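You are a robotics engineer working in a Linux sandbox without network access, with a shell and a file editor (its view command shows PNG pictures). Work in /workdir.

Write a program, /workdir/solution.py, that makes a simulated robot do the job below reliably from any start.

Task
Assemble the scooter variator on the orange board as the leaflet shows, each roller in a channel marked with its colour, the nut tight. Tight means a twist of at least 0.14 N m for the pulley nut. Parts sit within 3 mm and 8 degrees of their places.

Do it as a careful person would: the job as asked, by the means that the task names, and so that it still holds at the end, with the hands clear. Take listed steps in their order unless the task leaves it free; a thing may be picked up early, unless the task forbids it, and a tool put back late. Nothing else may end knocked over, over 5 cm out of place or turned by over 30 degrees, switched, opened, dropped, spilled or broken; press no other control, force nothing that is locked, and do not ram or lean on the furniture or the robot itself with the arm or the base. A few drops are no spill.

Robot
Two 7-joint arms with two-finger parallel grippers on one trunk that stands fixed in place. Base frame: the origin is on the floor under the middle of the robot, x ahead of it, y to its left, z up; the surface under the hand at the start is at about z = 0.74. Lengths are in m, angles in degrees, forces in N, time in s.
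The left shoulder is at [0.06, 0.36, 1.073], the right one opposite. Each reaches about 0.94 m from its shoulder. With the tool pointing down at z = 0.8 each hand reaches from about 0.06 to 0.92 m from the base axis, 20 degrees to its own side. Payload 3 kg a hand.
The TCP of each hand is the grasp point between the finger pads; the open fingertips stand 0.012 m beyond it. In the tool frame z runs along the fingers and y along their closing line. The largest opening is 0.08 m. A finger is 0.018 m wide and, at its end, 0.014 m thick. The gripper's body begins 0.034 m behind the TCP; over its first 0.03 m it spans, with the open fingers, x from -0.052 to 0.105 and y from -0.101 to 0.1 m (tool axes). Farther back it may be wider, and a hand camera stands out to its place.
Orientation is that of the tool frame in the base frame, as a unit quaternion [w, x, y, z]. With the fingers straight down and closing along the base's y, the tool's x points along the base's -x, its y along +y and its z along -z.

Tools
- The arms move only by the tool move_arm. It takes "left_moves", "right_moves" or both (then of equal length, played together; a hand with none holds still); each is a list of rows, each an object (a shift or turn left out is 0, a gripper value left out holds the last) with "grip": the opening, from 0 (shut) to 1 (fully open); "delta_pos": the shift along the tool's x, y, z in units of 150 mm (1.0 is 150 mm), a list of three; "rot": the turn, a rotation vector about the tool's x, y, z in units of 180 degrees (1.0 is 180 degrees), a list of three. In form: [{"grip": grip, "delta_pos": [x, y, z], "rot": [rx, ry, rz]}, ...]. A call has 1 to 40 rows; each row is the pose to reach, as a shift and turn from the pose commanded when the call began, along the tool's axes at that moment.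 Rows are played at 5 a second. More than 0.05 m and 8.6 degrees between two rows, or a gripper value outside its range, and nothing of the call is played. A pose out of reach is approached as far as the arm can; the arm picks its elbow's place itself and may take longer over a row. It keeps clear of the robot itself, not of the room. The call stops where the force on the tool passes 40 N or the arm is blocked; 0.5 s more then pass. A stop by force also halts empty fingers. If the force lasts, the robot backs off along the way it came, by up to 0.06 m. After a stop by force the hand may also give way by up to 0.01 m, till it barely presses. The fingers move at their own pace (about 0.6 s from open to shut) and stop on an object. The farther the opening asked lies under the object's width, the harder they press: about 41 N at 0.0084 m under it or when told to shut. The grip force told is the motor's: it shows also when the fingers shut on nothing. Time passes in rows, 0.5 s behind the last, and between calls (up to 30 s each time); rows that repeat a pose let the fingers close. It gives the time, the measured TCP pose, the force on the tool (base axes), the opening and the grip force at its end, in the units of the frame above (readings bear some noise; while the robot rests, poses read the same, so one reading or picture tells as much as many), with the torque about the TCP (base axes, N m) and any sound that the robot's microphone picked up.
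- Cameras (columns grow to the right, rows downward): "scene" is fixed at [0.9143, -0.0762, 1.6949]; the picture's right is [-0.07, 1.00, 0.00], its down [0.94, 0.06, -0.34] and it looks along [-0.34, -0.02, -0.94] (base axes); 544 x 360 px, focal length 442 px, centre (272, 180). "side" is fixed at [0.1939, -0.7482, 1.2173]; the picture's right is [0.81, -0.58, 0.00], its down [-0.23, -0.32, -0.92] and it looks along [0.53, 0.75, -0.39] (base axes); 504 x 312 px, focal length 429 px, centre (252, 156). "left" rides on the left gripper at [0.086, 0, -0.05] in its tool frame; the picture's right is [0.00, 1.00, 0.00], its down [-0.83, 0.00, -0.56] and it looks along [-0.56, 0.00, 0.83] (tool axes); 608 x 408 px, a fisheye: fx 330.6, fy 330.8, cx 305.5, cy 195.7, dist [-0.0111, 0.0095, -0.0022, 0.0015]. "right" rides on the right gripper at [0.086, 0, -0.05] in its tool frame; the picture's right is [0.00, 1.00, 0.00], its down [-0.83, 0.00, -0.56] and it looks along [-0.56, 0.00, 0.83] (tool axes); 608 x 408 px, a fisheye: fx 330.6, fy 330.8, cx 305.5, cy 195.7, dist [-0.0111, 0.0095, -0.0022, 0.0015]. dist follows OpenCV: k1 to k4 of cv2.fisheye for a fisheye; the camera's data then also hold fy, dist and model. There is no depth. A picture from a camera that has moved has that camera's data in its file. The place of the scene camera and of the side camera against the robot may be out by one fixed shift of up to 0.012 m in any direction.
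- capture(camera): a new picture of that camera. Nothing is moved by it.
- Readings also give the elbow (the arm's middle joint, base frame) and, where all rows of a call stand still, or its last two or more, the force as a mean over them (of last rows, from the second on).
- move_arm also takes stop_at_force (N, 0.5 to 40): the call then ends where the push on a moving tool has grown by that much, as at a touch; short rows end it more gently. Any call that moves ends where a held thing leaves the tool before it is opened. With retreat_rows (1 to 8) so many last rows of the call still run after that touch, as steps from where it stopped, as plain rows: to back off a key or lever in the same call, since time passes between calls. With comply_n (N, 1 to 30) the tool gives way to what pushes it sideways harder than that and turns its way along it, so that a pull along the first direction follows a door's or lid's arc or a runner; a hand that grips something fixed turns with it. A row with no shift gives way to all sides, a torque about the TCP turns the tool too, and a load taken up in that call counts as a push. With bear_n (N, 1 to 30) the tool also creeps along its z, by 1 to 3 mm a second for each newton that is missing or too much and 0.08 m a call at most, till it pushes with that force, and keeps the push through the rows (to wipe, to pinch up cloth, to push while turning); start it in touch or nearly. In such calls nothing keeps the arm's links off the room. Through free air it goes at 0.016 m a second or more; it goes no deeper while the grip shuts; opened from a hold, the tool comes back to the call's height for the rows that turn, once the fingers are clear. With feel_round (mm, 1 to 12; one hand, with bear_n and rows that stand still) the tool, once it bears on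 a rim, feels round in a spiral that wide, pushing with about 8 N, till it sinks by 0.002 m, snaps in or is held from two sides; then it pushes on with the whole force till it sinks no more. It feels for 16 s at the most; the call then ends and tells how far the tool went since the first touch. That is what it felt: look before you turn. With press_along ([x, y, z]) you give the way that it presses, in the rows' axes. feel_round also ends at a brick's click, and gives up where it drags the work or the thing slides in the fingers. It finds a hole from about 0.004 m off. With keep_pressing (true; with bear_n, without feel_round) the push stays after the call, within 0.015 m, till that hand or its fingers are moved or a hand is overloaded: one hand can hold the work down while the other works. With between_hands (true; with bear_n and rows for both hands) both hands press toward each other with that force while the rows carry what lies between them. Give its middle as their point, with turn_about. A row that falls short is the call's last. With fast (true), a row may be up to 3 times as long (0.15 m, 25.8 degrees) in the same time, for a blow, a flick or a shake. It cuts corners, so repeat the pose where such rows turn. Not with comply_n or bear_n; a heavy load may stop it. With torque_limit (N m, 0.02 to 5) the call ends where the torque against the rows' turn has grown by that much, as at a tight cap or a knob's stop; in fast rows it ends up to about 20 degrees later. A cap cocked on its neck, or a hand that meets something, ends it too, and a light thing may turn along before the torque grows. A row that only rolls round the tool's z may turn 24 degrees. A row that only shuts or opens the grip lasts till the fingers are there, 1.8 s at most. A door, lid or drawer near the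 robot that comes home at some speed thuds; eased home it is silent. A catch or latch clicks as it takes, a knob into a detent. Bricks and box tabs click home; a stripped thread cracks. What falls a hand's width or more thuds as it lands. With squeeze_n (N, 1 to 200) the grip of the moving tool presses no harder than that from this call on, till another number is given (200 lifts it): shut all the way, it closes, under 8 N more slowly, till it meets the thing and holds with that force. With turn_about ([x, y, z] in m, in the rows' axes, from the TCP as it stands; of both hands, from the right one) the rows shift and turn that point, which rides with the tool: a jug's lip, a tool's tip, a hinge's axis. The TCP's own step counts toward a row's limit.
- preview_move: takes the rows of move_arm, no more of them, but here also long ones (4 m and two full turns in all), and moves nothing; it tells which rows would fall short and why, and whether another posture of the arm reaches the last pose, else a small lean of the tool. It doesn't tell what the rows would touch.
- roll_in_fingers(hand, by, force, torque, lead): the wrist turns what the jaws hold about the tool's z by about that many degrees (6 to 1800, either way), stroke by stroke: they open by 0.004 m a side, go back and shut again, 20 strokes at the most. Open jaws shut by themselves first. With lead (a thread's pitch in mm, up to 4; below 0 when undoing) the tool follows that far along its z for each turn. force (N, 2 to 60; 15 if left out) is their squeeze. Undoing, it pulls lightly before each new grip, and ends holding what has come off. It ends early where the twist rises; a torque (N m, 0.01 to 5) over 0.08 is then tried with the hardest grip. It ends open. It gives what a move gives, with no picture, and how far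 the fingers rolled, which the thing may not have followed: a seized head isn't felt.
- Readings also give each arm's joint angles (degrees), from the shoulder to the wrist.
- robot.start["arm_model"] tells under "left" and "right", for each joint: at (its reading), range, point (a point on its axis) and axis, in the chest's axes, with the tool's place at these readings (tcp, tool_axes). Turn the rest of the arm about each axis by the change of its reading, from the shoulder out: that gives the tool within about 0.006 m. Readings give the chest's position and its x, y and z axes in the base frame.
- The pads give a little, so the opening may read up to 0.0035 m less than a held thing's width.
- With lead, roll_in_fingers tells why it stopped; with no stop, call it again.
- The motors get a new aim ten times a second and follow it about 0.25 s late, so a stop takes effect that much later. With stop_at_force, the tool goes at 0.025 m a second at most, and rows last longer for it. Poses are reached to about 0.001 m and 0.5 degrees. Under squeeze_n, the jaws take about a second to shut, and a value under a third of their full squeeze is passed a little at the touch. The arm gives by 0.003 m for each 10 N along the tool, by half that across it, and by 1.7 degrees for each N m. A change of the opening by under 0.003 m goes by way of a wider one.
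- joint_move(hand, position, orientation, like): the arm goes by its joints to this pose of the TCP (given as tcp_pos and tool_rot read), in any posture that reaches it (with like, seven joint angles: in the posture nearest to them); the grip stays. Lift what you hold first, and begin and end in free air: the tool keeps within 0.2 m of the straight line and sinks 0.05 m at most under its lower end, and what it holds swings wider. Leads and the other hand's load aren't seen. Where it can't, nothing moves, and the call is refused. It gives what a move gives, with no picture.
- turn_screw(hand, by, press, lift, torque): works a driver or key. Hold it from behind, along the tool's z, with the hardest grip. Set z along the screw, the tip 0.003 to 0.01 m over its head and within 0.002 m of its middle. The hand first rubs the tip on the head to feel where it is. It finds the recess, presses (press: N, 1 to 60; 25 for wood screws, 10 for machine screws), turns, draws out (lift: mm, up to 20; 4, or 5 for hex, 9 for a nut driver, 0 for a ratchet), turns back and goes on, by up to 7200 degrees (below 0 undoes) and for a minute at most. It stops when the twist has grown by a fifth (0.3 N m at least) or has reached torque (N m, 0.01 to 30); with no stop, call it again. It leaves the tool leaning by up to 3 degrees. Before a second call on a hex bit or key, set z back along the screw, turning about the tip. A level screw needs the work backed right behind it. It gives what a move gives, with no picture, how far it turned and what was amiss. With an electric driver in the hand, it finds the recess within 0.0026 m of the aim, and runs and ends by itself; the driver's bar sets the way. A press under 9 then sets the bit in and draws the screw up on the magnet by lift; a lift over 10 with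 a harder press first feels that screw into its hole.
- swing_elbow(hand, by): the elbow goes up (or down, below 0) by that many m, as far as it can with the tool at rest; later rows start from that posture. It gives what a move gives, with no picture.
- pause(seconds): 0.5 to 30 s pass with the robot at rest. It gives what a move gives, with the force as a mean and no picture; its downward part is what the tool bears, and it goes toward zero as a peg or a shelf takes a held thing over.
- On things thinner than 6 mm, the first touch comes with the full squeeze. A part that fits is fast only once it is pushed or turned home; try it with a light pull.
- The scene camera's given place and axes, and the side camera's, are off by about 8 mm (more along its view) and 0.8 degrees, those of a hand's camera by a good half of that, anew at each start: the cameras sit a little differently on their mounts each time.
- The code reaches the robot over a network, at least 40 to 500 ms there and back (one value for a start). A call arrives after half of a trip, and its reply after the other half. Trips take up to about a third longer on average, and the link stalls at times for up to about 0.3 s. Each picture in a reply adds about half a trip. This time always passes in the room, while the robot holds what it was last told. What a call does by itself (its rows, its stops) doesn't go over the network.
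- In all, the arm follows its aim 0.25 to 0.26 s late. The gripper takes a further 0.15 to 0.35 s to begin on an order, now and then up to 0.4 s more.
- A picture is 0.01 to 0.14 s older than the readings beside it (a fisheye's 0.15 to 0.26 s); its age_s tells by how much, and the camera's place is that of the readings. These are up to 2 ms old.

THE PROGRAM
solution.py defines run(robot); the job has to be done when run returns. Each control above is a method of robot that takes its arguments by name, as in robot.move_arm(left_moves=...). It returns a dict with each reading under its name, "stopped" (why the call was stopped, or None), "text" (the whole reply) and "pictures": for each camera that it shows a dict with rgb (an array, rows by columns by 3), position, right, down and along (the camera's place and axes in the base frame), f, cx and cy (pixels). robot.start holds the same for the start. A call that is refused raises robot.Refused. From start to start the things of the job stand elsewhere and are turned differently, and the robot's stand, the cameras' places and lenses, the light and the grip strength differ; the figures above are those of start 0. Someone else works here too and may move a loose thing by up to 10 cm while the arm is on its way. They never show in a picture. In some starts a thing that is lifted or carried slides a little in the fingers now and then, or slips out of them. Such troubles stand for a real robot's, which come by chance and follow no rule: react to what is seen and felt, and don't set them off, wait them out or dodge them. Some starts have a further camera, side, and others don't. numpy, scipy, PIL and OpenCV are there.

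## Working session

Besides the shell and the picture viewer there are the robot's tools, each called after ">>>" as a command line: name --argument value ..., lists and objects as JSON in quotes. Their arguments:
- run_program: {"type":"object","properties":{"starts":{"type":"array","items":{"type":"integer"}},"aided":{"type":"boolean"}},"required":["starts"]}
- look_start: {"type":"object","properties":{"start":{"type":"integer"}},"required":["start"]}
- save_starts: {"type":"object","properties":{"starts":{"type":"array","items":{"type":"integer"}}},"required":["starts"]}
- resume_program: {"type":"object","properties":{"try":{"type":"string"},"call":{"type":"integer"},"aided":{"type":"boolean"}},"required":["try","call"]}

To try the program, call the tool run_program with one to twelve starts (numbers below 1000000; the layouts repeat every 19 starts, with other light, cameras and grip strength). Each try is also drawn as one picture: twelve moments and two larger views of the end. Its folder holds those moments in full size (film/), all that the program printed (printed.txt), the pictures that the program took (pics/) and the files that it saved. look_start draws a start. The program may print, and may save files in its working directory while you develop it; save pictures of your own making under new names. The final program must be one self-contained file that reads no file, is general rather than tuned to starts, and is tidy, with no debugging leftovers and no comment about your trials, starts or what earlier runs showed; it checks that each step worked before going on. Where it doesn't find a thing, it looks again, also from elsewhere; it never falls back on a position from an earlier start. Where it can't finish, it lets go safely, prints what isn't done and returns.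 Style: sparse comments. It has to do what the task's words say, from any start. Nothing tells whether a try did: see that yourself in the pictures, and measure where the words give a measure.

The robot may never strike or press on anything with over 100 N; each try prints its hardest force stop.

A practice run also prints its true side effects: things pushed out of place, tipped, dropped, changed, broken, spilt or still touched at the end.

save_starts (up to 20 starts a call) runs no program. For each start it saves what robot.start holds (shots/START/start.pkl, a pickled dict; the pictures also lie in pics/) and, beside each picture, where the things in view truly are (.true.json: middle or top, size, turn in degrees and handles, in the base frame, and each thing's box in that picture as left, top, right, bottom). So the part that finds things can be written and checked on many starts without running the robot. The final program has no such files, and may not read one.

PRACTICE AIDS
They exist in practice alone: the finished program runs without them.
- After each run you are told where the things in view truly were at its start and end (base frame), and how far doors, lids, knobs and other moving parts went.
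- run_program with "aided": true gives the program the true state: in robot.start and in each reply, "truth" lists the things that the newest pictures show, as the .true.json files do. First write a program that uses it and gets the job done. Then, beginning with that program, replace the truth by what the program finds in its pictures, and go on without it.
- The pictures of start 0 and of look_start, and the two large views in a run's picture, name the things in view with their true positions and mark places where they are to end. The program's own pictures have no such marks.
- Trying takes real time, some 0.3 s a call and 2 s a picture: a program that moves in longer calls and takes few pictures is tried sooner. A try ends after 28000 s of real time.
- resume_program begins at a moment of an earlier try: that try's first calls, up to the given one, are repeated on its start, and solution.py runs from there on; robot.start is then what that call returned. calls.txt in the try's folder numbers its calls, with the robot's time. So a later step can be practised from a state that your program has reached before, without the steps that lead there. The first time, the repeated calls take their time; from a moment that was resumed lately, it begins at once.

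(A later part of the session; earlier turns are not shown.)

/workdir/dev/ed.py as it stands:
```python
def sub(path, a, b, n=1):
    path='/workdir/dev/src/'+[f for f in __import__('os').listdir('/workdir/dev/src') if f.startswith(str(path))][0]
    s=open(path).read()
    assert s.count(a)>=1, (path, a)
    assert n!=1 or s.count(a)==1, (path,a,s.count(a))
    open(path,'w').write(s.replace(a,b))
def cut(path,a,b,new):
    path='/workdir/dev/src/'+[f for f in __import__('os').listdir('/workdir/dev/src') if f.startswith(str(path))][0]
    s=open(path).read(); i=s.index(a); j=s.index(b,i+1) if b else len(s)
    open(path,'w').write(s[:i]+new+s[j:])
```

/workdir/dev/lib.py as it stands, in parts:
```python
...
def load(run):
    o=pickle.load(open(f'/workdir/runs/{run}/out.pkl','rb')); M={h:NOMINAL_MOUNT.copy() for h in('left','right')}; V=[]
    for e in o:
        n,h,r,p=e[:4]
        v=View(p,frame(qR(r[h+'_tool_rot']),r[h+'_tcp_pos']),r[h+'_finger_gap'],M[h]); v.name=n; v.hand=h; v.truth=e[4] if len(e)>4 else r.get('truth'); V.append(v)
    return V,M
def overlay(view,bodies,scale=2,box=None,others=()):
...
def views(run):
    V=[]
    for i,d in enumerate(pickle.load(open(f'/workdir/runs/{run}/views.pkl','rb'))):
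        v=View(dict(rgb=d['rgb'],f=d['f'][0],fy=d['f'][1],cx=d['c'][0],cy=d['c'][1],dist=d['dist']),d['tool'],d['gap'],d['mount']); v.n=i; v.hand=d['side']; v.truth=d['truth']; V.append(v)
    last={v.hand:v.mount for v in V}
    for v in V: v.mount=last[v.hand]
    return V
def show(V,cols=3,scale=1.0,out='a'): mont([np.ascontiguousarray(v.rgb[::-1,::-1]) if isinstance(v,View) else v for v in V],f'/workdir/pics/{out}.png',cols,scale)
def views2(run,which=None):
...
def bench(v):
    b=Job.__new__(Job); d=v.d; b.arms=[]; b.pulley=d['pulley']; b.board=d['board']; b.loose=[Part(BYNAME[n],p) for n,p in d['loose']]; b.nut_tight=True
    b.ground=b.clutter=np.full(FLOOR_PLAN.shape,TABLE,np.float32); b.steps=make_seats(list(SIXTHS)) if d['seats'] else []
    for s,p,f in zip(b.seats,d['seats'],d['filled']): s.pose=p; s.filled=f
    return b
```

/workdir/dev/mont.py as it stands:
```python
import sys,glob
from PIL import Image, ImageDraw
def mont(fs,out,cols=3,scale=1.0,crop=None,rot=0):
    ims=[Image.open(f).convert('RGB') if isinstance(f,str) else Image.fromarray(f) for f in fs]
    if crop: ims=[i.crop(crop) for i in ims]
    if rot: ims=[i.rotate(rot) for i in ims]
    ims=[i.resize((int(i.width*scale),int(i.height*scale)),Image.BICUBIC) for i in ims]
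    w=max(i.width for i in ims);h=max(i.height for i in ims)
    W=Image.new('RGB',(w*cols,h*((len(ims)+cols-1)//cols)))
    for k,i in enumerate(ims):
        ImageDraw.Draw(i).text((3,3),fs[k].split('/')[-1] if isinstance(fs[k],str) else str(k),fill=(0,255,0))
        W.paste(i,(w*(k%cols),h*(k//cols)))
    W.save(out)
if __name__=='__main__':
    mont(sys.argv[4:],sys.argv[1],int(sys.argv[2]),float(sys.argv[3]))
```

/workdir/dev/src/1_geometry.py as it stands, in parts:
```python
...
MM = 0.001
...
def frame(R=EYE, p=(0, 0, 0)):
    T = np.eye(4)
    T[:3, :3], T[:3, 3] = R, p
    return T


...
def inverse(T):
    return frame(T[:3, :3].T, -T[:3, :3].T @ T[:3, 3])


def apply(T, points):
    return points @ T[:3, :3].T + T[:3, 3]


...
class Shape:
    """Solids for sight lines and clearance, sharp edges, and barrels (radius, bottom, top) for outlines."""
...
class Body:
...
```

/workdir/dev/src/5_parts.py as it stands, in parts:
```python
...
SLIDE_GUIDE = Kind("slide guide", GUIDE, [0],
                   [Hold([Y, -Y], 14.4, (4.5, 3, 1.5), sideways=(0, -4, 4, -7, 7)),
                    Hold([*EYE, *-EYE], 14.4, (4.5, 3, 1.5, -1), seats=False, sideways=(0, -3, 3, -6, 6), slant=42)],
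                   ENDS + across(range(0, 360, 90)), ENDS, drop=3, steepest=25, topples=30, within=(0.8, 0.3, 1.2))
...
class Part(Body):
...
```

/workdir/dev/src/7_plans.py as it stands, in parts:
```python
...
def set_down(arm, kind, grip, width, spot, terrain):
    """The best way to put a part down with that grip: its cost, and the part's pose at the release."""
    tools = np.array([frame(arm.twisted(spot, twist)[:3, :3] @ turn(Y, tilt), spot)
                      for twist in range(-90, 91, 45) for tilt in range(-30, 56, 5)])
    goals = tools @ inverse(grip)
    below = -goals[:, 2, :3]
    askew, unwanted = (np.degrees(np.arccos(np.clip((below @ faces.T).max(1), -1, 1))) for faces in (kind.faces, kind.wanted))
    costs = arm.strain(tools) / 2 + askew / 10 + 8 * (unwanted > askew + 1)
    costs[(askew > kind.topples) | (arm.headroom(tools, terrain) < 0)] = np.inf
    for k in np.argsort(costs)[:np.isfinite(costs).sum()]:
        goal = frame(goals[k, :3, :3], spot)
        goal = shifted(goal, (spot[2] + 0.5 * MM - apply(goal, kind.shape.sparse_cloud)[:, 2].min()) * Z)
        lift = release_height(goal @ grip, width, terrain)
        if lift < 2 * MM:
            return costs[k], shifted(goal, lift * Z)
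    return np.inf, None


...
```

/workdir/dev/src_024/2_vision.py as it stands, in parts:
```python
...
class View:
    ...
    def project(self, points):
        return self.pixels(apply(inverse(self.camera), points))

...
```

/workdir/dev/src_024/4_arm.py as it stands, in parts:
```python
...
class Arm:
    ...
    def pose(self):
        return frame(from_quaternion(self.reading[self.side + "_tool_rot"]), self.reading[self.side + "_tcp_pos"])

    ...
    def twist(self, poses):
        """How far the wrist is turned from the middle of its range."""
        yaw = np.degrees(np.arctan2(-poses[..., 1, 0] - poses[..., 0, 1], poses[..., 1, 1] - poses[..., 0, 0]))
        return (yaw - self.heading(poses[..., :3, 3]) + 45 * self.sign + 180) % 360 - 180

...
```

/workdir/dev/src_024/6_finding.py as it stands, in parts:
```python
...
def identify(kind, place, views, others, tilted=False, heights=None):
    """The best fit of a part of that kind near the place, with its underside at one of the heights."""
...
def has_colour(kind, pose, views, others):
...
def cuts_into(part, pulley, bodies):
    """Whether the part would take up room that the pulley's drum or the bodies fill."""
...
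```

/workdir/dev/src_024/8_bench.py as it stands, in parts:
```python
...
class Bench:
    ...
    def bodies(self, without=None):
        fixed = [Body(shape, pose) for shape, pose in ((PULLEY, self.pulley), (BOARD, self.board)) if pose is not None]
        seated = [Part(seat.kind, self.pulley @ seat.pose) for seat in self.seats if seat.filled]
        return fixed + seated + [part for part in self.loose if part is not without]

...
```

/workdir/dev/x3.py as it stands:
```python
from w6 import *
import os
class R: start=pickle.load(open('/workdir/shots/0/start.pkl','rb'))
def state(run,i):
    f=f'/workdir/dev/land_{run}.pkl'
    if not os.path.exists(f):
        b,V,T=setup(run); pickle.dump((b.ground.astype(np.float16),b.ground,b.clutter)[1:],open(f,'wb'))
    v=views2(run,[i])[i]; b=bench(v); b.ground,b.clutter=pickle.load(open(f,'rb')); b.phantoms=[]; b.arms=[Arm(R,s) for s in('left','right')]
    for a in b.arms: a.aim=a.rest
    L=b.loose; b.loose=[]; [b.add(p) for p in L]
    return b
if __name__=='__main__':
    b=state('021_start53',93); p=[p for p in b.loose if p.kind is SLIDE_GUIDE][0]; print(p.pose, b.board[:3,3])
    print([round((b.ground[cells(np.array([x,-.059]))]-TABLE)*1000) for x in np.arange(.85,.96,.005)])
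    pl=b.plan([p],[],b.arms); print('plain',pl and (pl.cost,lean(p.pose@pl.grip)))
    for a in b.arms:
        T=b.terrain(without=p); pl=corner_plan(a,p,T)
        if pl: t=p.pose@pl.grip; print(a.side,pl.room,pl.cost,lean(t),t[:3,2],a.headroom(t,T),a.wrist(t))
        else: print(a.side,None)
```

```bash
cd /workdir/dev; python3 - <<'E'
from ed import *
sub(7,'''    """The best way to put a part down with that grip: its cost, and the part's pose at the release."""''','''    """The best way to put a part down with that grip, facing a new way: its cost, and the part's pose at the release."""''')
sub(7,'''    costs[(askew > kind.topples) |''','''    costs += np.maximum(90 - np.abs(arm.twist(tools) - arm.twist(arm.aim)), 0) / 300
    costs[(askew > kind.topples) |''')
E
cd ..; for s in 78 85 89 79 87; do echo == $s; grep -E "FORCED DROP|AFTER|TROUBLE|STAGE|CHOOSE|END|ADD" runs/024_start$s/log.txt | cut -c1-200 | awk '/FORCED/{f=1} f' | if [ $s = 87 ]; then tail -12; else head -14; fi; done
```

```text
== 78
FORCED DROP blue roller [ 25.1   3.3 128.3]
TROUBLE #259 t=543 cpu=142 the blue roller slipped out of the fingers [661.7  78.4 897.6]
  ADD blue roller [612.5  87.7 826.2] r[  26.2  -59.2 -121.2] 
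  AFTER missing {} [('blue roller', [-0.0, 47.0, 72.0], 128), ('blue roller', [117.0, 132.0, 10.0], 90), ('blue roller', [74.0, 93.0, 10.0], 90)]
CHOOSE #313 t=644 cpu=171 blue roller left at [630.6 232.2 764.8] cost 2.3 width 18.0 open 27.0 lean 2 twist 58
CHOOSE #334 t=695 cpu=175 blue roller left at [630.3 174.1 765.2] cost 1.1 width 23.0 open 32.0 lean 12 twist -28
STAGE #346 t=716 cpu=176 blue roller
CHOOSE #351 t=729 cpu=177 blue roller right at [420.3  21.3 752.3] cost 1.4 width 18.0 open 32.0 lean 0 twist 45
TROUBLE #376 t=773 cpu=285 the blue roller lies where there is no room to grip it [612.5  87.7 826.2]
  ADD blue roller [612.5  87.9 825.5] r[  27.3  -59.3 -119.4] 
  AFTER missing {} [('blue roller', [-1.0, 47.0, 73.0], 128), ('blue roller', [26.0, 15.0, 61.0], 90), ('blue roller', [-0.0, -31.0, 61.0], 90)]
TROUBLE #422 t=922 cpu=411 the blue roller lies where there is no room to grip it [612.5  87.9 825.5]
  ADD blue roller [612.6  87.7 826.1] r[  26.   -59.3 -121.6] 
  AFTER missing {} [('blue roller', [0.0, 47.0, 72.0], 128), ('blue roller', [27.0, 15.0, 60.0], 90), ('blue roller', [0.0, -31.0, 60.0], 90)]
== 85
FORCED DROP yellow roller [ 19.6   9.3 126.7]
TROUBLE #211 t=427 cpu=137 the yellow roller slipped out of the fingers [543.4  46.5 894.6]
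  ADD yellow roller [488.6  99.1 752. ] r[ 15.1 118.9 120.1] 
  AFTER missing {} [('yellow roller', [-28.0, -16.0, 61.0], 92), ('yellow roller', [26.0, -15.0, 62.0], 92), ('yellow roller', [75.0, 64.0, 5.0], 90)]
CHOOSE #243 t=494 cpu=161 yellow roller left at [488.6  99.1 752. ] cost -10.9 width 18.0 open 27.6 lean 21 twist 55
STAGE #254 t=524 cpu=162 yellow roller
CHOOSE #259 t=535 cpu=162 yellow roller left at [475.3 240.3 751.5] cost 1.6 width 18.0 open 32.0 lean 6 twist 45
CHOOSE #296 t=580 cpu=165 blue roller left at [680.6 124.4 763.2] cost 1.4 width 18.0 open 32.0 lean 2 twist 67
CHOOSE #320 t=616 cpu=167 blue roller left at [680.6 182.7 763.2] cost 1.5 width 18.0 open 32.0 lean 2 twist 62
CHOOSE #345 t=653 cpu=168 blue roller left at [680.4 239.7 764. ] cost 1.9 width 18.0 open 32.0 lean 10 twist 55
TROUBLE #365 t=696 cpu=172 the blue roller slipped out of the fingers [581.4  29.  891.3]
  ADD blue roller [584.6  30.2 817.4] r[40.9  0.5  1.4] 
  AFTER missing {} [('blue roller', [2.0, -32.0, 66.0], 137), ('blue roller', [-26.0, 16.0, 62.0], 92), ('blue roller', [28.0, 16.0, 62.0], 92)]
TROUBLE #408 t=794 cpu=364 the blue roller lies where there is no room to grip it [584.6  30.2 817.4]
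== 89
FORCED DROP blue roller [ 43.   26.8 118.8]
TROUBLE #222 t=467 cpu=146 the blue roller slipped out of the fingers [739.1  69.3 888. ]
  ADD blue roller [746.9  53.2 816.7] r[ 31.1 -22.1 -68.3] 
  AFTER missing {} [('blue roller', [201.0, 115.0, 12.0], 90), ('blue roller', [29.0, 16.0, 67.0], 142), ('blue roller', [87.0, 94.0, 12.0], 90)]
CHOOSE #277 t=581 cpu=180 blue roller left at [680.5 239.9 762.5] cost 2.0 width 18.0 open 32.0 lean 2 twist 56
CHOOSE #306 t=640 cpu=183 blue roller left at [680.2 124.6 763.3] cost 4.4 width 18.0 open 27.0 lean 20 twist -114
TROUBLE #369 t=725 cpu=186 the blue roller jams over its seat None
STAGE #370 t=726 cpu=186 blue roller
CHOOSE #375 t=740 cpu=187 blue roller left at [476.5 140.5 752.6] cost 2.3 width 18.0 open 32.0 lean 5 twist 45
TROUBLE #418 t=804 cpu=338 the blue roller lies where there is no room to grip it [746.9  53.2 816.7]
  ADD blue roller [747.3  52.  816.3] r[ 31.9 -22.7 -68.2] 
  AFTER missing {} [('blue roller', [-28.0, 17.0, 63.0], 90), ('blue roller', [27.0, 16.0, 67.0], 142), ('blue roller', [-1.0, -31.0, 63.0], 90)]
TROUBLE #461 t=923 cpu=453 the blue roller lies where there is no room to grip it [747.3  52.  816.3]
  ADD blue roller [747.2  52.3 816.5] r[ 31.1 -21.3 -66.6] 
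== 79
FORCED DROP yellow roller [-63.4 -20.   97.3]
TROUBLE #143 t=287 cpu=118 the yellow roller slipped out of the fingers [534.8 -39.5 867.3]
  ADD yellow roller [448.5  46.7 751.9] r[   7.7 -124.4 -122.9] 
  AFTER missing {'slide guide': 1} [('yellow roller', [-240.0, -51.0, 11.0], 90), ('yellow roller', [-117.0, -127.0, -1.0], 90), ('yellow roller', [-131.0, -14.0, 11.0], 90)]
CHOOSE #195 t=412 cpu=158 yellow roller right at [560.6 140.2 763.3] cost 1.4 width 18.0 open 32.0 lean 2 twist 90
CHOOSE #231 t=464 cpu=160 yellow roller right at [448.5  46.7 751.9] cost 1.5 width 18.0 open 32.0 lean 10 twist -84
CHOOSE #264 t=516 cpu=162 yellow roller right at [561.   23.8 764.6] cost 0.3 width 23.0 open 37.0 lean 10 twist 8
STAGE #282 t=550 cpu=163 yellow roller
CHOOSE #287 t=564 cpu=164 yellow roller left at [419.8 221.7 752.4] cost 1.6 width 18.0 open 32.0 lean 10 twist -10
CHOOSE #330 t=649 cpu=171 blue roller right at [630.6  23.7 764.6] cost 1.3 width 18.0 open 32.0 lean 0 twist 100
CHOOSE #364 t=694 cpu=173 blue roller right at [630.6  82.1 763.8] cost 1.3 width 18.0 open 32.0 lean 0 twist 97
TROUBLE #375 t=714 cpu=173 the blue roller slipped out of the fingers [596.1   5.2 822.7]
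  ADD blue roller [639.5 -36.9 764.3] r[ 37.9 105.4 103.6] 
  AFTER missing {'slide guide': 1} [('blue roller', [-262.0, 17.0, 12.0], 90), ('blue roller', [-96.0, 80.0, 12.0], 90), ('blue roller', [27.0, 15.0, 62.0], 90)]
== 87
  AFTER missing {} [('pulley nut', [73.0, -34.0, 5.0], 180)]
TROUBLE #1037 t=2193 cpu=764 the nut lies where there is no room to grip it [655.4 124.8 757.5]
  ADD nut [655.7 124.6 757.1] r[168.7  62.6   0.6] 
  AFTER missing {} [('pulley nut', [73.0, -34.0, 5.0], 180)]
TROUBLE #1068 t=2292 cpu=875 the nut lies where there is no room to grip it [655.7 124.6 757.1]
  ADD nut [655.4 124.8 757.5] r[168.7  62.    0.8] 
  AFTER missing {} [('pulley nut', [74.0, -35.0, 5.0], 180)]
TROUBLE #1097 t=2379 cpu=992 the nut lies where there is no room to grip it [655.4 124.8 757.5]
  ADD nut [655.5 124.8 757.3] r[168.8  61.9   0.9] 
  AFTER missing {} [('pulley nut', [73.0, -35.0, 5.0], 180)]
TROUBLE #1127 t=2472 cpu=1122 the nut lies where there is no room to grip it [655.5 124.8 757.3]
END #1130 t=2514 cpu=1122
```

```bash
cd /workdir/dev; cat > z2.py <<'E'
from lib import *
ims=[]
for run,pl in (('024_start78',(.6125,.0877,.826)),('024_start85',(.5846,.0302,.817)),('024_start89',(.7469,.0532,.8167)),('024_start87',(.6554,.1248,.7575))):
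    D=pickle.load(open(f'/workdir/runs/{run}/views.pkl','rb')); pl=np.array(pl)
    ids=[i for i in range(len(D)-8,len(D))]
    V=[v for v in views2(run,ids) if v]
    V=sorted(V,key=lambda v:np.linalg.norm(v.eye-pl))[:3]
    for v in V: ims.append(overlay(v,[Body(Shape([]),frame(EYE,pl))],2,80) if 0 else cv2.resize(np.ascontiguousarray(cv2.getRectSubPix(v.rgb,(170,150),tuple(map(float,v.project(pl))))[::-1,::-1]),None,fx=2.2,fy=2.2,interpolation=cv2.INTER_CUBIC))
    print(run,[v.n for v in V])
show(ims,3,1.0,'a')
E
python3 z2.py; grep -E "FORCED DROP|AFTER|TROUBLE|STAGE|END|SURVEY|SEARCHED" ../runs/024_start79/log.txt | cut -c1-220
```

```text
024_start78 [222, 225, 218]
024_start85 [243, 240, 244]
024_start89 [236, 235, 230]
024_start87 [264, 265, 260]
SURVEY #0 t=0 cpu=1
SEARCHED #124 t=255 cpu=115 missing {}
FORCED DROP yellow roller [-63.4 -20.   97.3]
TROUBLE #143 t=287 cpu=118 the yellow roller slipped out of the fingers [534.8 -39.5 867.3]
SEARCHED #195 t=412 cpu=157 missing {'slide guide': 1}
  AFTER missing {'slide guide': 1} [('yellow roller', [-240.0, -51.0, 11.0], 90), ('yellow roller', [-117.0, -127.0, -1.0], 90), ('yellow roller', [-131.0, -14.0, 11.0], 90)]
STAGE #282 t=550 cpu=163 yellow roller
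TROUBLE #375 t=714 cpu=173 the blue roller slipped out of the fingers [596.1   5.2 822.7]
SEARCHED #416 t=830 cpu=212 missing {'slide guide': 1}
  AFTER missing {'slide guide': 1} [('blue roller', [-262.0, 17.0, 12.0], 90), ('blue roller', [-96.0, 80.0, 12.0], 90), ('blue roller', [27.0, 15.0, 62.0], 90)]
STAGE #451 t=899 cpu=218 blue roller
STAGE #567 t=1110 cpu=235 slide guide
SURVEY #600 t=1172 cpu=237
SEARCHED #652 t=1273 cpu=291 missing {}
FORCED DROP slide guide [-30.5 -50.6 108.3]
TROUBLE #681 t=1312 cpu=292 the slide guide slipped out of the fingers [494.9 -59.2 867.2]
SEARCHED #718 t=1402 cpu=335 missing {'slide guide': 1}
  AFTER missing {'slide guide': 1} [('slide guide', [-49.0, 1.0, 69.0], 90), ('slide guide', [-26.0, 44.0, 79.0], 0), ('slide guide', [50.0, 0.0, 79.0], 0)]
SURVEY #718 t=1402 cpu=397
SEARCHED #822 t=1713 cpu=530 missing {}
TROUBLE #832 t=1768 cpu=567 the slide guide isn't where it was [ 603.5 -598.1  755.3]
SEARCHED #873 t=1876 cpu=614 missing {'slide guide': 1}
  AFTER missing {'slide guide': 1} [('slide guide', [-48.0, 1.0, 69.0], 90), ('slide guide', [-26.0, 44.0, 79.0], 0), ('slide guide', [51.0, 1.0, 79.0], 0)]
SURVEY #873 t=1876 cpu=614
SEARCHED #1192 t=2781 cpu=980 missing {'slide guide': 1}
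END #1204 t=2850 cpu=1067
```

View /workdir/pics/a.png

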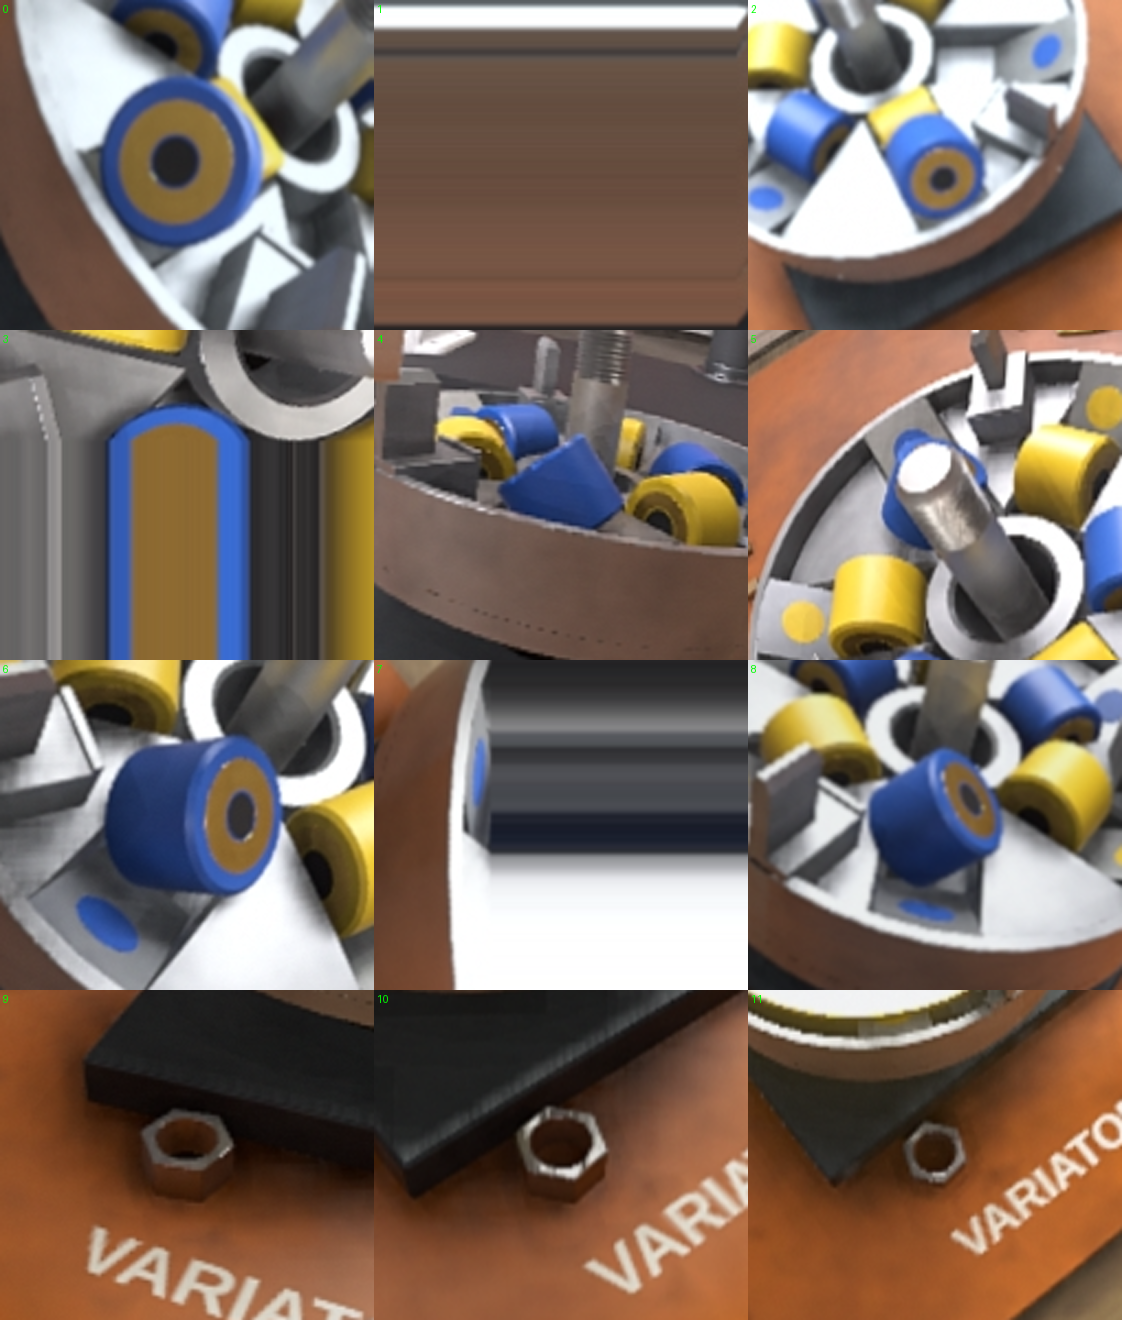

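```bash
cd /workdir/dev; cat src/2_vision.py | sed -n 95,260p; grep -n -A60 "FORCED DROP slide" ../runs/024_start79/log.txt | grep -vE "v[0-9,]+  -> " | cut -c1-170 | head -50
```

```text
        return uv, np.c_[-along[:, 1], along[:, 0]]

    def edge_offsets(self, uv, normal, width):
        """How far along each normal the picture has an edge, in pixels, and how clear it is (0 to 1)."""
        steps = np.arange(-width - 1.5, width + 1.51, 0.5)
        path = uv[:, None] + steps[:, None] * normal[:, None]
        along = np.c_[normal[:, 1], -normal[:, 0]][:, None]
        image = self.rgb.astype(np.float32)
        left, middle, right = (self.sample(path + k * along, image) for k in (-1, 0, 1))
        profile = (left + middle + right) / 3
        level = (profile[:, 3:] + profile[:, :-3]).max(2) / 2 + 25
        slope = np.linalg.norm(profile[:, 3:] - profile[:, :-3], axis=2) / 1.5
        sideways = np.linalg.norm((right - left)[:, 2:-1] + (right - left)[:, 1:-2], axis=2) / 4
        clear = np.maximum(slope - sideways, 0) / level
        clear = (clear ** 2 / (clear ** 2 + 0.03 ** 2))[:, 1:-1]
        steps = (steps[3:] + steps[:-3])[1:-1] / 2
        before, here, after = slope[:, :-2], slope[:, 1:-1], slope[:, 2:]
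        merit = (here >= before) * (here >= after) * clear * np.exp(-0.5 * (steps / width) ** 2)
        best = np.arange(len(uv)), merit.argmax(1)
        bend = np.minimum(before[best] - 2 * here[best] + after[best], -1e-6)
        offset = steps[best[1]] + np.clip(0.25 * (before[best] - after[best]) / bend, -0.25, 0.25)
        return offset, clear[best] * (merit[best] > 0)


class Fit:
    """A pose, the share of its visible edges that the pictures show, and how many edge samples were visible."""

    def __init__(self, pose, quality=0.0, count=0):
        self.pose, self.quality, self.count = pose, quality, count

    @property
    def evidence(self):
        return (self.quality - 0.3) * self.count


def visible_edges(shape, pose, view, others):
    edges = shape.outline(pose, view.eye)
    edges = edges[np.abs((unit(edges[:, :3] - view.eye) * edges[:, 3:]).sum(1)) < 0.95]
    return edges[view.sees(edges[:, :3], others)] if len(edges) else edges


def refine(shape, start, views, others=(), widths=(4, 2.5, 1.5, 1.5), spread=LOOSE, axes=EYE):
    """Moves the shape onto the pictures' edges; spread says how far it may stray from start, along the axes."""
    x, pose, fit = np.zeros(6), start, Fit(start)
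    for width in widths:
        slopes, offsets, weights = [], [], []
        for view in views:
            edges = visible_edges(shape, pose, view, others)
            if len(edges) < 4:
                continue
            uv, normal = view.normals(edges)
            offset, weight = view.edge_offsets(uv, normal, width)
            pull = np.stack([((view.project(edges[:, :3] + 1e-4 * a) - uv) * normal).sum(1) for a in axes.T], 1) / 1e-4
            slopes.append(np.hstack([pull, np.cross((edges[:, :3] - pose[:3, 3]) @ axes, pull)]))
            offsets.append(offset)
            weights.append(weight)
        if not slopes:
            return Fit(pose)
        J, offset, weight = np.vstack(slopes), np.concatenate(offsets), np.concatenate(weights)
        step = np.zeros(6)
        for scale in (width, width / 2, width / 3, width / 3):
            w = weight / (1 + ((offset - J @ step) / scale) ** 2) ** 2
            step = np.linalg.solve((J.T * w) @ J + np.diag(spread ** -2), (J.T * w) @ offset - x / spread ** 2)
        x += step
        pose = frame(rotation(axes @ step[3:]) @ pose[:3, :3], start[:3, 3] + axes @ x[:3])
        fit = Fit(pose, np.mean(weight * np.exp(-0.5 * ((offset - J @ step) / 0.8) ** 2)), len(offset))
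    return fit


def scan(shape, poses, shifts, views, others=(), keep=3, thin=1):
    """Tries each pose at each shift and returns the few that meet the most edges."""
    poses = list(poses)
    scores = np.zeros((len(poses), len(shifts)), np.float32)
    for view in views:
        place = poses[0][:3, 3]
        moves = np.round(view.project(place + shifts) - view.project(place)).astype(np.int32)
        moves = moves[:, 1] * view.size[0] + moves[:, 0]
        outlines = [shape.outline(pose, view.eye)[::thin] for pose in poses]
        owner = np.repeat(np.arange(len(poses)), [len(o) for o in outlines])
        edges = np.vstack(outlines)
        seen = view.sees(edges[:, :3], others)
        if not seen.any():
            continue
        uv, normal = view.normals(edges[seen])
        bins = np.round(np.arctan2(normal[:, 1], normal[:, 0]) / np.pi * BINS).astype(np.int32) % BINS
        uv = np.round(uv).astype(np.int32)
        index = (bins * view.size[1] + uv[:, 1]) * view.size[0] + uv[:, 0]
        for k in range(len(poses)):
            mine = index[owner[seen] == k]
            scores[k] += view.responses.take(mine[:, None] + moves, mode="clip").sum(0) / 255 - 0.25 * len(mine)
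    order = np.argsort(-scores.max(1))[:keep]
    return [shifted(poses[k], shifts[scores[k].argmax()]) for k in order]


def best_fit(shape, poses, views, others=(), **options):
    return max((refine(shape, pose, views, others, **options) for pose in poses), key=lambda fit: fit.evidence)


class Sheet:
    """A level grid over the table, to lay pictures out on."""

    def __init__(self, low, high, step):
        self.low, self.step = np.array(low, float), step
        self.xs, self.ys = (np.arange(a, b, step) for a, b in zip(low, high))
        self.shape = len(self.xs), len(self.ys)

    def pixels(self, view, z, others=()):
        uv = view.project(grid(self.xs, self.ys, [z])).reshape(*self.shape, 2)
        return uv, (view.sample(uv, view.mask(others)) > 250).astype(np.float32)

    def peaks(self, values, apart, count):
        size = 2 * round(apart / self.step) + 1
        rows, columns = np.nonzero((values == cv2.dilate(values, np.ones((size, size)))) & (values > 0))
        order = np.argsort(-values[rows, columns])[:count]
        return [(np.array([self.xs[i], self.ys[j]]), values[i, j]) for i, j in zip(rows[order], columns[order])]


WORKSPACE = np.array([(0.28, -0.6), (0.98, 0.6)])


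def find_discs(views, radius, z, count, area=WORKSPACE):
    """The likeliest middles of level circles of that radius at that height."""
    sheet = Sheet(*area, 2 * MM)
    n = round(radius / sheet.step) + 5
    u, v = np.mgrid[-n:n + 1, -n:n + 1].astype(np.float32)
    band = np.exp(-0.5 * ((np.hypot(u, v) - radius / sheet.step) / 1.5) ** 2)
    phase = 2 * np.arctan2(v, u)
    total, cover = np.zeros(sheet.shape, np.float32), 3
    for view in views:
        uv, seen = sheet.pixels(view, z)
        image = view.sample(uv, cv2.GaussianBlur(view.rgb, (0, 0), 0.8)).astype(np.float32)
        level = cv2.blur(image.max(2), (5, 5))[..., None] + 25
        gu, gv = (cv2.Sobel(image, cv2.CV_32F, *d, scale=1 / 8) / level for d in ((0, 1), (1, 0)))
        weight = cv2.erode(seen, np.ones((3, 3))) / ((gu * gu + gv * gv).sum(2) + 0.05 ** 2)
        total += cv2.filter2D((gu * gu - gv * gv).sum(2) * weight, -1, band * np.cos(phase))
        total += cv2.filter2D(2 * (gu * gv).sum(2) * weight, -1, band * np.sin(phase))
        cover += cv2.filter2D(seen, -1, band / band.sum())
    return [np.append(xy, z) for xy, _ in sheet.peaks(total / cover, 0.02, count)]


def nearby(place, reach):
    return np.array([place[:2] - reach, place[:2] + reach])


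def inside(area, place):
    return ((area[0] < place[:2]) & (place[:2] < area[1])).all()


def clearest(views, place, count, others=()):
    """The views that show a place best, from different sides if it can be."""
    probes = place + np.vstack([EYE, -EYE[:2]]) * 8 * MM
    costs = {view: np.linalg.norm(view.eye - place) for view in views if view.sees(probes, others, border=10).mean() > 0.7}
    chosen = []
    while costs and len(chosen) < count:
        chosen.append(min(costs, key=costs.get))
        costs = {view: cost + 0.006 * max(25 - angle(view.eye - place, chosen[-1].eye - place), 0)
                 for view, cost in costs.items() if view is not chosen[-1]}
    return chosen


def level_shifts(reach, step, heights=(0,)):
    return grid(span(-reach, reach, step), span(-reach, reach, step), heights)


def climb(shape, fit, views, others=(), enough=0.62, tries=25):
    """Shakes a poor fit loose from the wrong edges."""
433:FORCED DROP slide guide [-30.5 -50.6 108.3]
434-TROUBLE #681 t=1312 cpu=292 the slide guide slipped out of the fingers [494.9 -59.2 867.2]
435-LOOK_AROUND #682 t=1313 cpu=292 [494.9 -59.2 867.2]
436-FIND_PULLEY_AGAIN #682 t=1313 cpu=292
437-  refit_pulley v136 q=0.68 n=503 d=[0.6 1.2 0.1] r[ 0.4 -0.3  0. ]
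438-INSPECT #685 t=1316 cpu=292
439-  is_seated guide v137,138,139 q=0.37 n=120 local=[-25.7 -44.6  79.7] d=0.7 <blue roller [  4.3 -28.  -18.4] tilt 90>
452-  recognise [ 488.9 -161.2] v143,144 True -> None q=0.00 <yellow roller [22.1 36.2 58. ] tilt 90>
454-  recognise [629.9  23.9] v142,145 True -> None q=0.00 <slide guide [-79.9 -81.9  58.2] tilt 90>
456-  recognise [559.9  24. ] v145,146 True -> None q=0.00 <slide guide [ -9.9 -82.   58.2] tilt 90>
458-  recognise [618.9  24.8] v145,142 True -> None q=0.00 <slide guide [-68.9 -82.8  66. ] tilt 90>
460-  recognise [550.9  22.8] v145,146 True -> None q=0.00 <slide guide [ -0.9 -80.8  66. ] tilt 90>
462-  recognise [572.9  20.8] v145,146 True -> None q=0.00 <slide guide [-22.9 -78.8  66. ] tilt 90>
464-  recognise [550.9  78.8] v146,145 True -> None q=0.00 <slide guide [  -0.9 -136.8   66. ] tilt 90>
466-  recognise [572.9  78.8] v146,145 True -> None q=0.00 <slide guide [ -22.9 -136.8   66. ] tilt 90>
468-  recognise [618.9  78.8] v145,146 True -> None q=0.00 <slide guide [ -68.9 -136.8   66. ] tilt 90>
470-  recognise [ 446.9 -121.2] v144,147 True -> None q=0.00 <blue roller [57.1 27.2 58. ] tilt 90>
471-SEARCHED #718 t=1402 cpu=335 missing {'slide guide': 1}
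472-  recognise [ 484.2 -129.1] v137,138,139 False -> None q=0.00 <yellow roller [ 26.8   4.1 -24.2] tilt 90>
473-  recognise [ 484.2 -129.1] v137,138,139 True -> slide guide q=0.50 <yellow roller [11.5 15.6  3. ] tilt 90>
474-  recognise [ 484.2 -104.1] v137,138,139 False -> None q=0.00 <blue roller [ 19.8  10.1 -24.2] tilt 90>
475-  recognise [ 484.2 -104.1] v137,138,139 True -> slide guide q=0.43 <blue roller [27.8 -5.2 -2.6] tilt 90>
476-  recognise [484.2 -79.1] v137,138,139 False -> None q=0.00 <blue roller [ 19.8 -14.9 -24.2] tilt 90>
477-  recognise [484.2 -79.1] v137,138,139 True -> None q=0.00 <blue roller [ 19.8 -14.9 -24.2] tilt 90>
478-  recognise [ 509.2 -154.1] v137,138,139 False -> slide guide q=0.76 <slide guide [ 0.4  0.6 -0.9] tilt 0>
479-  recognise [ 509.2 -154.1] v137,138,139 True -> slide guide q=0.52 <slide guide [ 3.2  0.6 -0.4] tilt 0>
480-  recognise [ 509.2 -129.1] v137,138,139 False -> None q=0.00 <yellow roller [  1.8   4.1 -24.2] tilt 90>
481-  recognise [ 509.2 -129.1] v137,138,139 True -> None q=0.00 <yellow roller [  1.8   4.1 -24.2] tilt 90>
482-  recognise [ 509.2 -104.1] v137,138,139 False -> None q=0.00 <blue roller [ -5.2  10.1 -24.2] tilt 90>
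483-  recognise [ 509.2 -104.1] v137,138,139 True -> None q=0.00 <blue roller [ -5.2  10.1 -24.2] tilt 90>
484-  recognise [509.2 -79.1] v137,138,139 False -> None q=0.00 <blue roller [ -5.2 -14.9 -24.2] tilt 90>
485-  recognise [509.2 -79.1] v137,138,139 True -> None q=0.00 <blue roller [ -5.2 -14.9 -24.2] tilt 90>
486-  recognise [509.2 -54.1] v137,138,139 False -> slide guide q=0.51 <blue roller [  2.4 -26.7  -3.8] tilt 90>
487-  recognise [509.2 -54.1] v137,138,139 True -> slide guide q=0.53 <yellow roller [  9.2 -25.5   0.8] tilt 90>
488-  recognise [ 534.2 -154.1] v137,138,139 False -> slide guide q=0.50 <slide guide [-0.2  0.9  0.7] tilt 0>
489-  recognise [ 534.2 -154.1] v137,138,139 True -> slide guide q=0.51 <slide guide [-1.3  2.1 -3.5] tilt 0>
490-  recognise [ 534.2 -129.1] v137,138,139 False -> None q=0.00 <blue roller [  6.8  -4.9 -23.2] tilt 90>
491-  recognise [ 534.2 -129.1] v137,138,139 True -> None q=0.00 <blue roller [  6.8  -4.9 -23.2] tilt 90>
492-  recognise [ 534.2 -104.1] v137,138,139 False -> slide guide q=0.38 <yellow roller [-15.2  -9.3  -5.3] tilt 90>
493-  recognise [ 534.2 -104.1] v137,138,139 True -> None q=0.00 <variator pulley [ -0.2   0.1 -33.2] tilt 0>
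```

```bash
cd /workdir/dev; sed -n 494,520p ../runs/024_start79/log.txt | cut -c1-170; cat > z3.py <<'E'
from x3 import *
V=views2('024_start79',[137,138,139])[137:140]; b=bench(V[0]); pl=apply(b.pulley,np.array([-.049,.001,.069])); print(pl)
oth=b.bodies(); ims=[]
for tilted in (False,True):
    f=identify(SLIDE_GUIDE,pl,V,oth,tilted=tilted,heights=b.pulley[2,3]+MM*np.array((51,58,65,72))); p=Part(SLIDE_GUIDE,f.pose)
    print(f.quality,f.count,apply(inverse(b.pulley),f.pose[:3,3])*1000,cuts_into(p,b.pulley,oth),has_colour(SLIDE_GUIDE,f.pose,V,oth))
    ims+=[overlay(v,[p],4,45,oth) for v in V]
show(ims,3)
E
python3 z3.py
```

```text
  recognise [534.2 -79.1] v137,138,139 False -> None q=0.00 <yellow roller [ -6.2   5.1 -24.2] tilt 90>
  recognise [534.2 -79.1] v137,138,139 True -> None q=0.00 <yellow roller [ -6.2   5.1 -24.2] tilt 90>
  recognise [534.2 -54.1] v137,138,139 False -> slide guide q=0.70 <slide guide [-0.2 -0.   0.5] tilt 90>
  recognise [534.2 -54.1] v137,138,139 True -> slide guide q=0.49 <yellow roller [  4.6 -24.4  -9.2] tilt 90>
  recognise [ 559.2 -154.1] v137,138,139 False -> None q=0.00 <blue roller [-18.2  20.1 -23.2] tilt 90>
  recognise [ 559.2 -154.1] v137,138,139 True -> None q=0.00 <blue roller [-18.2  20.1 -23.2] tilt 90>
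  recognise [ 559.2 -129.1] v137,138,139 False -> None q=0.00 <yellow roller [  3.8  16.1 -23.2] tilt 90>
  recognise [ 559.2 -129.1] v137,138,139 True -> None q=0.00 <yellow roller [  3.8  16.1 -23.2] tilt 90>
  recognise [ 559.2 -104.1] v137,138,139 False -> None q=0.00 <yellow roller [  3.8  -8.9 -23.2] tilt 90>
  recognise [ 559.2 -104.1] v137,138,139 True -> None q=0.00 <yellow roller [  3.8  -8.9 -23.2] tilt 90>
  recognise [559.2 -79.1] v137,138,139 False -> None q=0.00 <blue roller [ -2.2  -2.9 -23.2] tilt 90>
  recognise [559.2 -79.1] v137,138,139 True -> slide guide q=0.49 <slide guide [-20.9   8.2  -8.6] tilt 90>
  recognise [559.2 -54.1] v137,138,139 False -> slide guide q=0.70 <slide guide [-0.2 -0.   0.5] tilt 90>
  recognise [559.2 -54.1] v137,138,139 True -> slide guide q=0.61 <slide guide [ 0.1 -3.9  7.5] tilt 90>
  recognise [ 584.2 -129.1] v137,138,139 False -> None q=0.00 <yellow roller [-21.2  16.1 -23.2] tilt 90>
  recognise [ 584.2 -129.1] v137,138,139 True -> None q=0.00 <yellow roller [-21.2  16.1 -23.2] tilt 90>
  recognise [ 584.2 -104.1] v137,138,139 False -> slide guide q=0.77 <slide guide [-0.3 -0.  -0.8] tilt 0>
  recognise [ 584.2 -104.1] v137,138,139 True -> slide guide q=0.47 <slide guide [-4.6 12.6  9.5] tilt 0>
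  recognise [584.2 -79.1] v137,138,139 False -> slide guide q=0.76 <slide guide [-0.3 -0.  -0.8] tilt 0>
  recognise [584.2 -79.1] v137,138,139 True -> None q=0.00 <slide guide [ -0.2 -13.9  -6.2] tilt 0>
  ADD slide guide [584.3 -93.  831.8] r[-177.5  -18.4   -0.4] REJECTED
  AFTER missing {'slide guide': 1} [('slide guide', [-49.0, 1.0, 69.0], 90), ('slide guide', [-26.0, 44.0, 79.0], 0), ('slide guide', [50.0, 0.0, 79.0], 0)]
SURVEY #718 t=1402 cpu=397
  #720 joint_move stopped=None F=[0.1, 1.0, 0.2] gap=0.0 at [0.44, -0.4799, 1.0703]
FIND_PULLEY_AGAIN #764 t=1500 cpu=399
  refit_pulley v162 q=0.73 n=495 d=[-0.6 -1.   0.1] r[-0.4  0.2 -0.2]
  board q=0.59 [ 629.7 -105.5  751.8] r[ 0.   0.  -0.1]
[ 0.55 -0.06  0.82]
0.710088432029392 150 [-48.88   1.    68.57] False True
0.7137016786627286 148 [-48.92   1.02  68.57] False True
```

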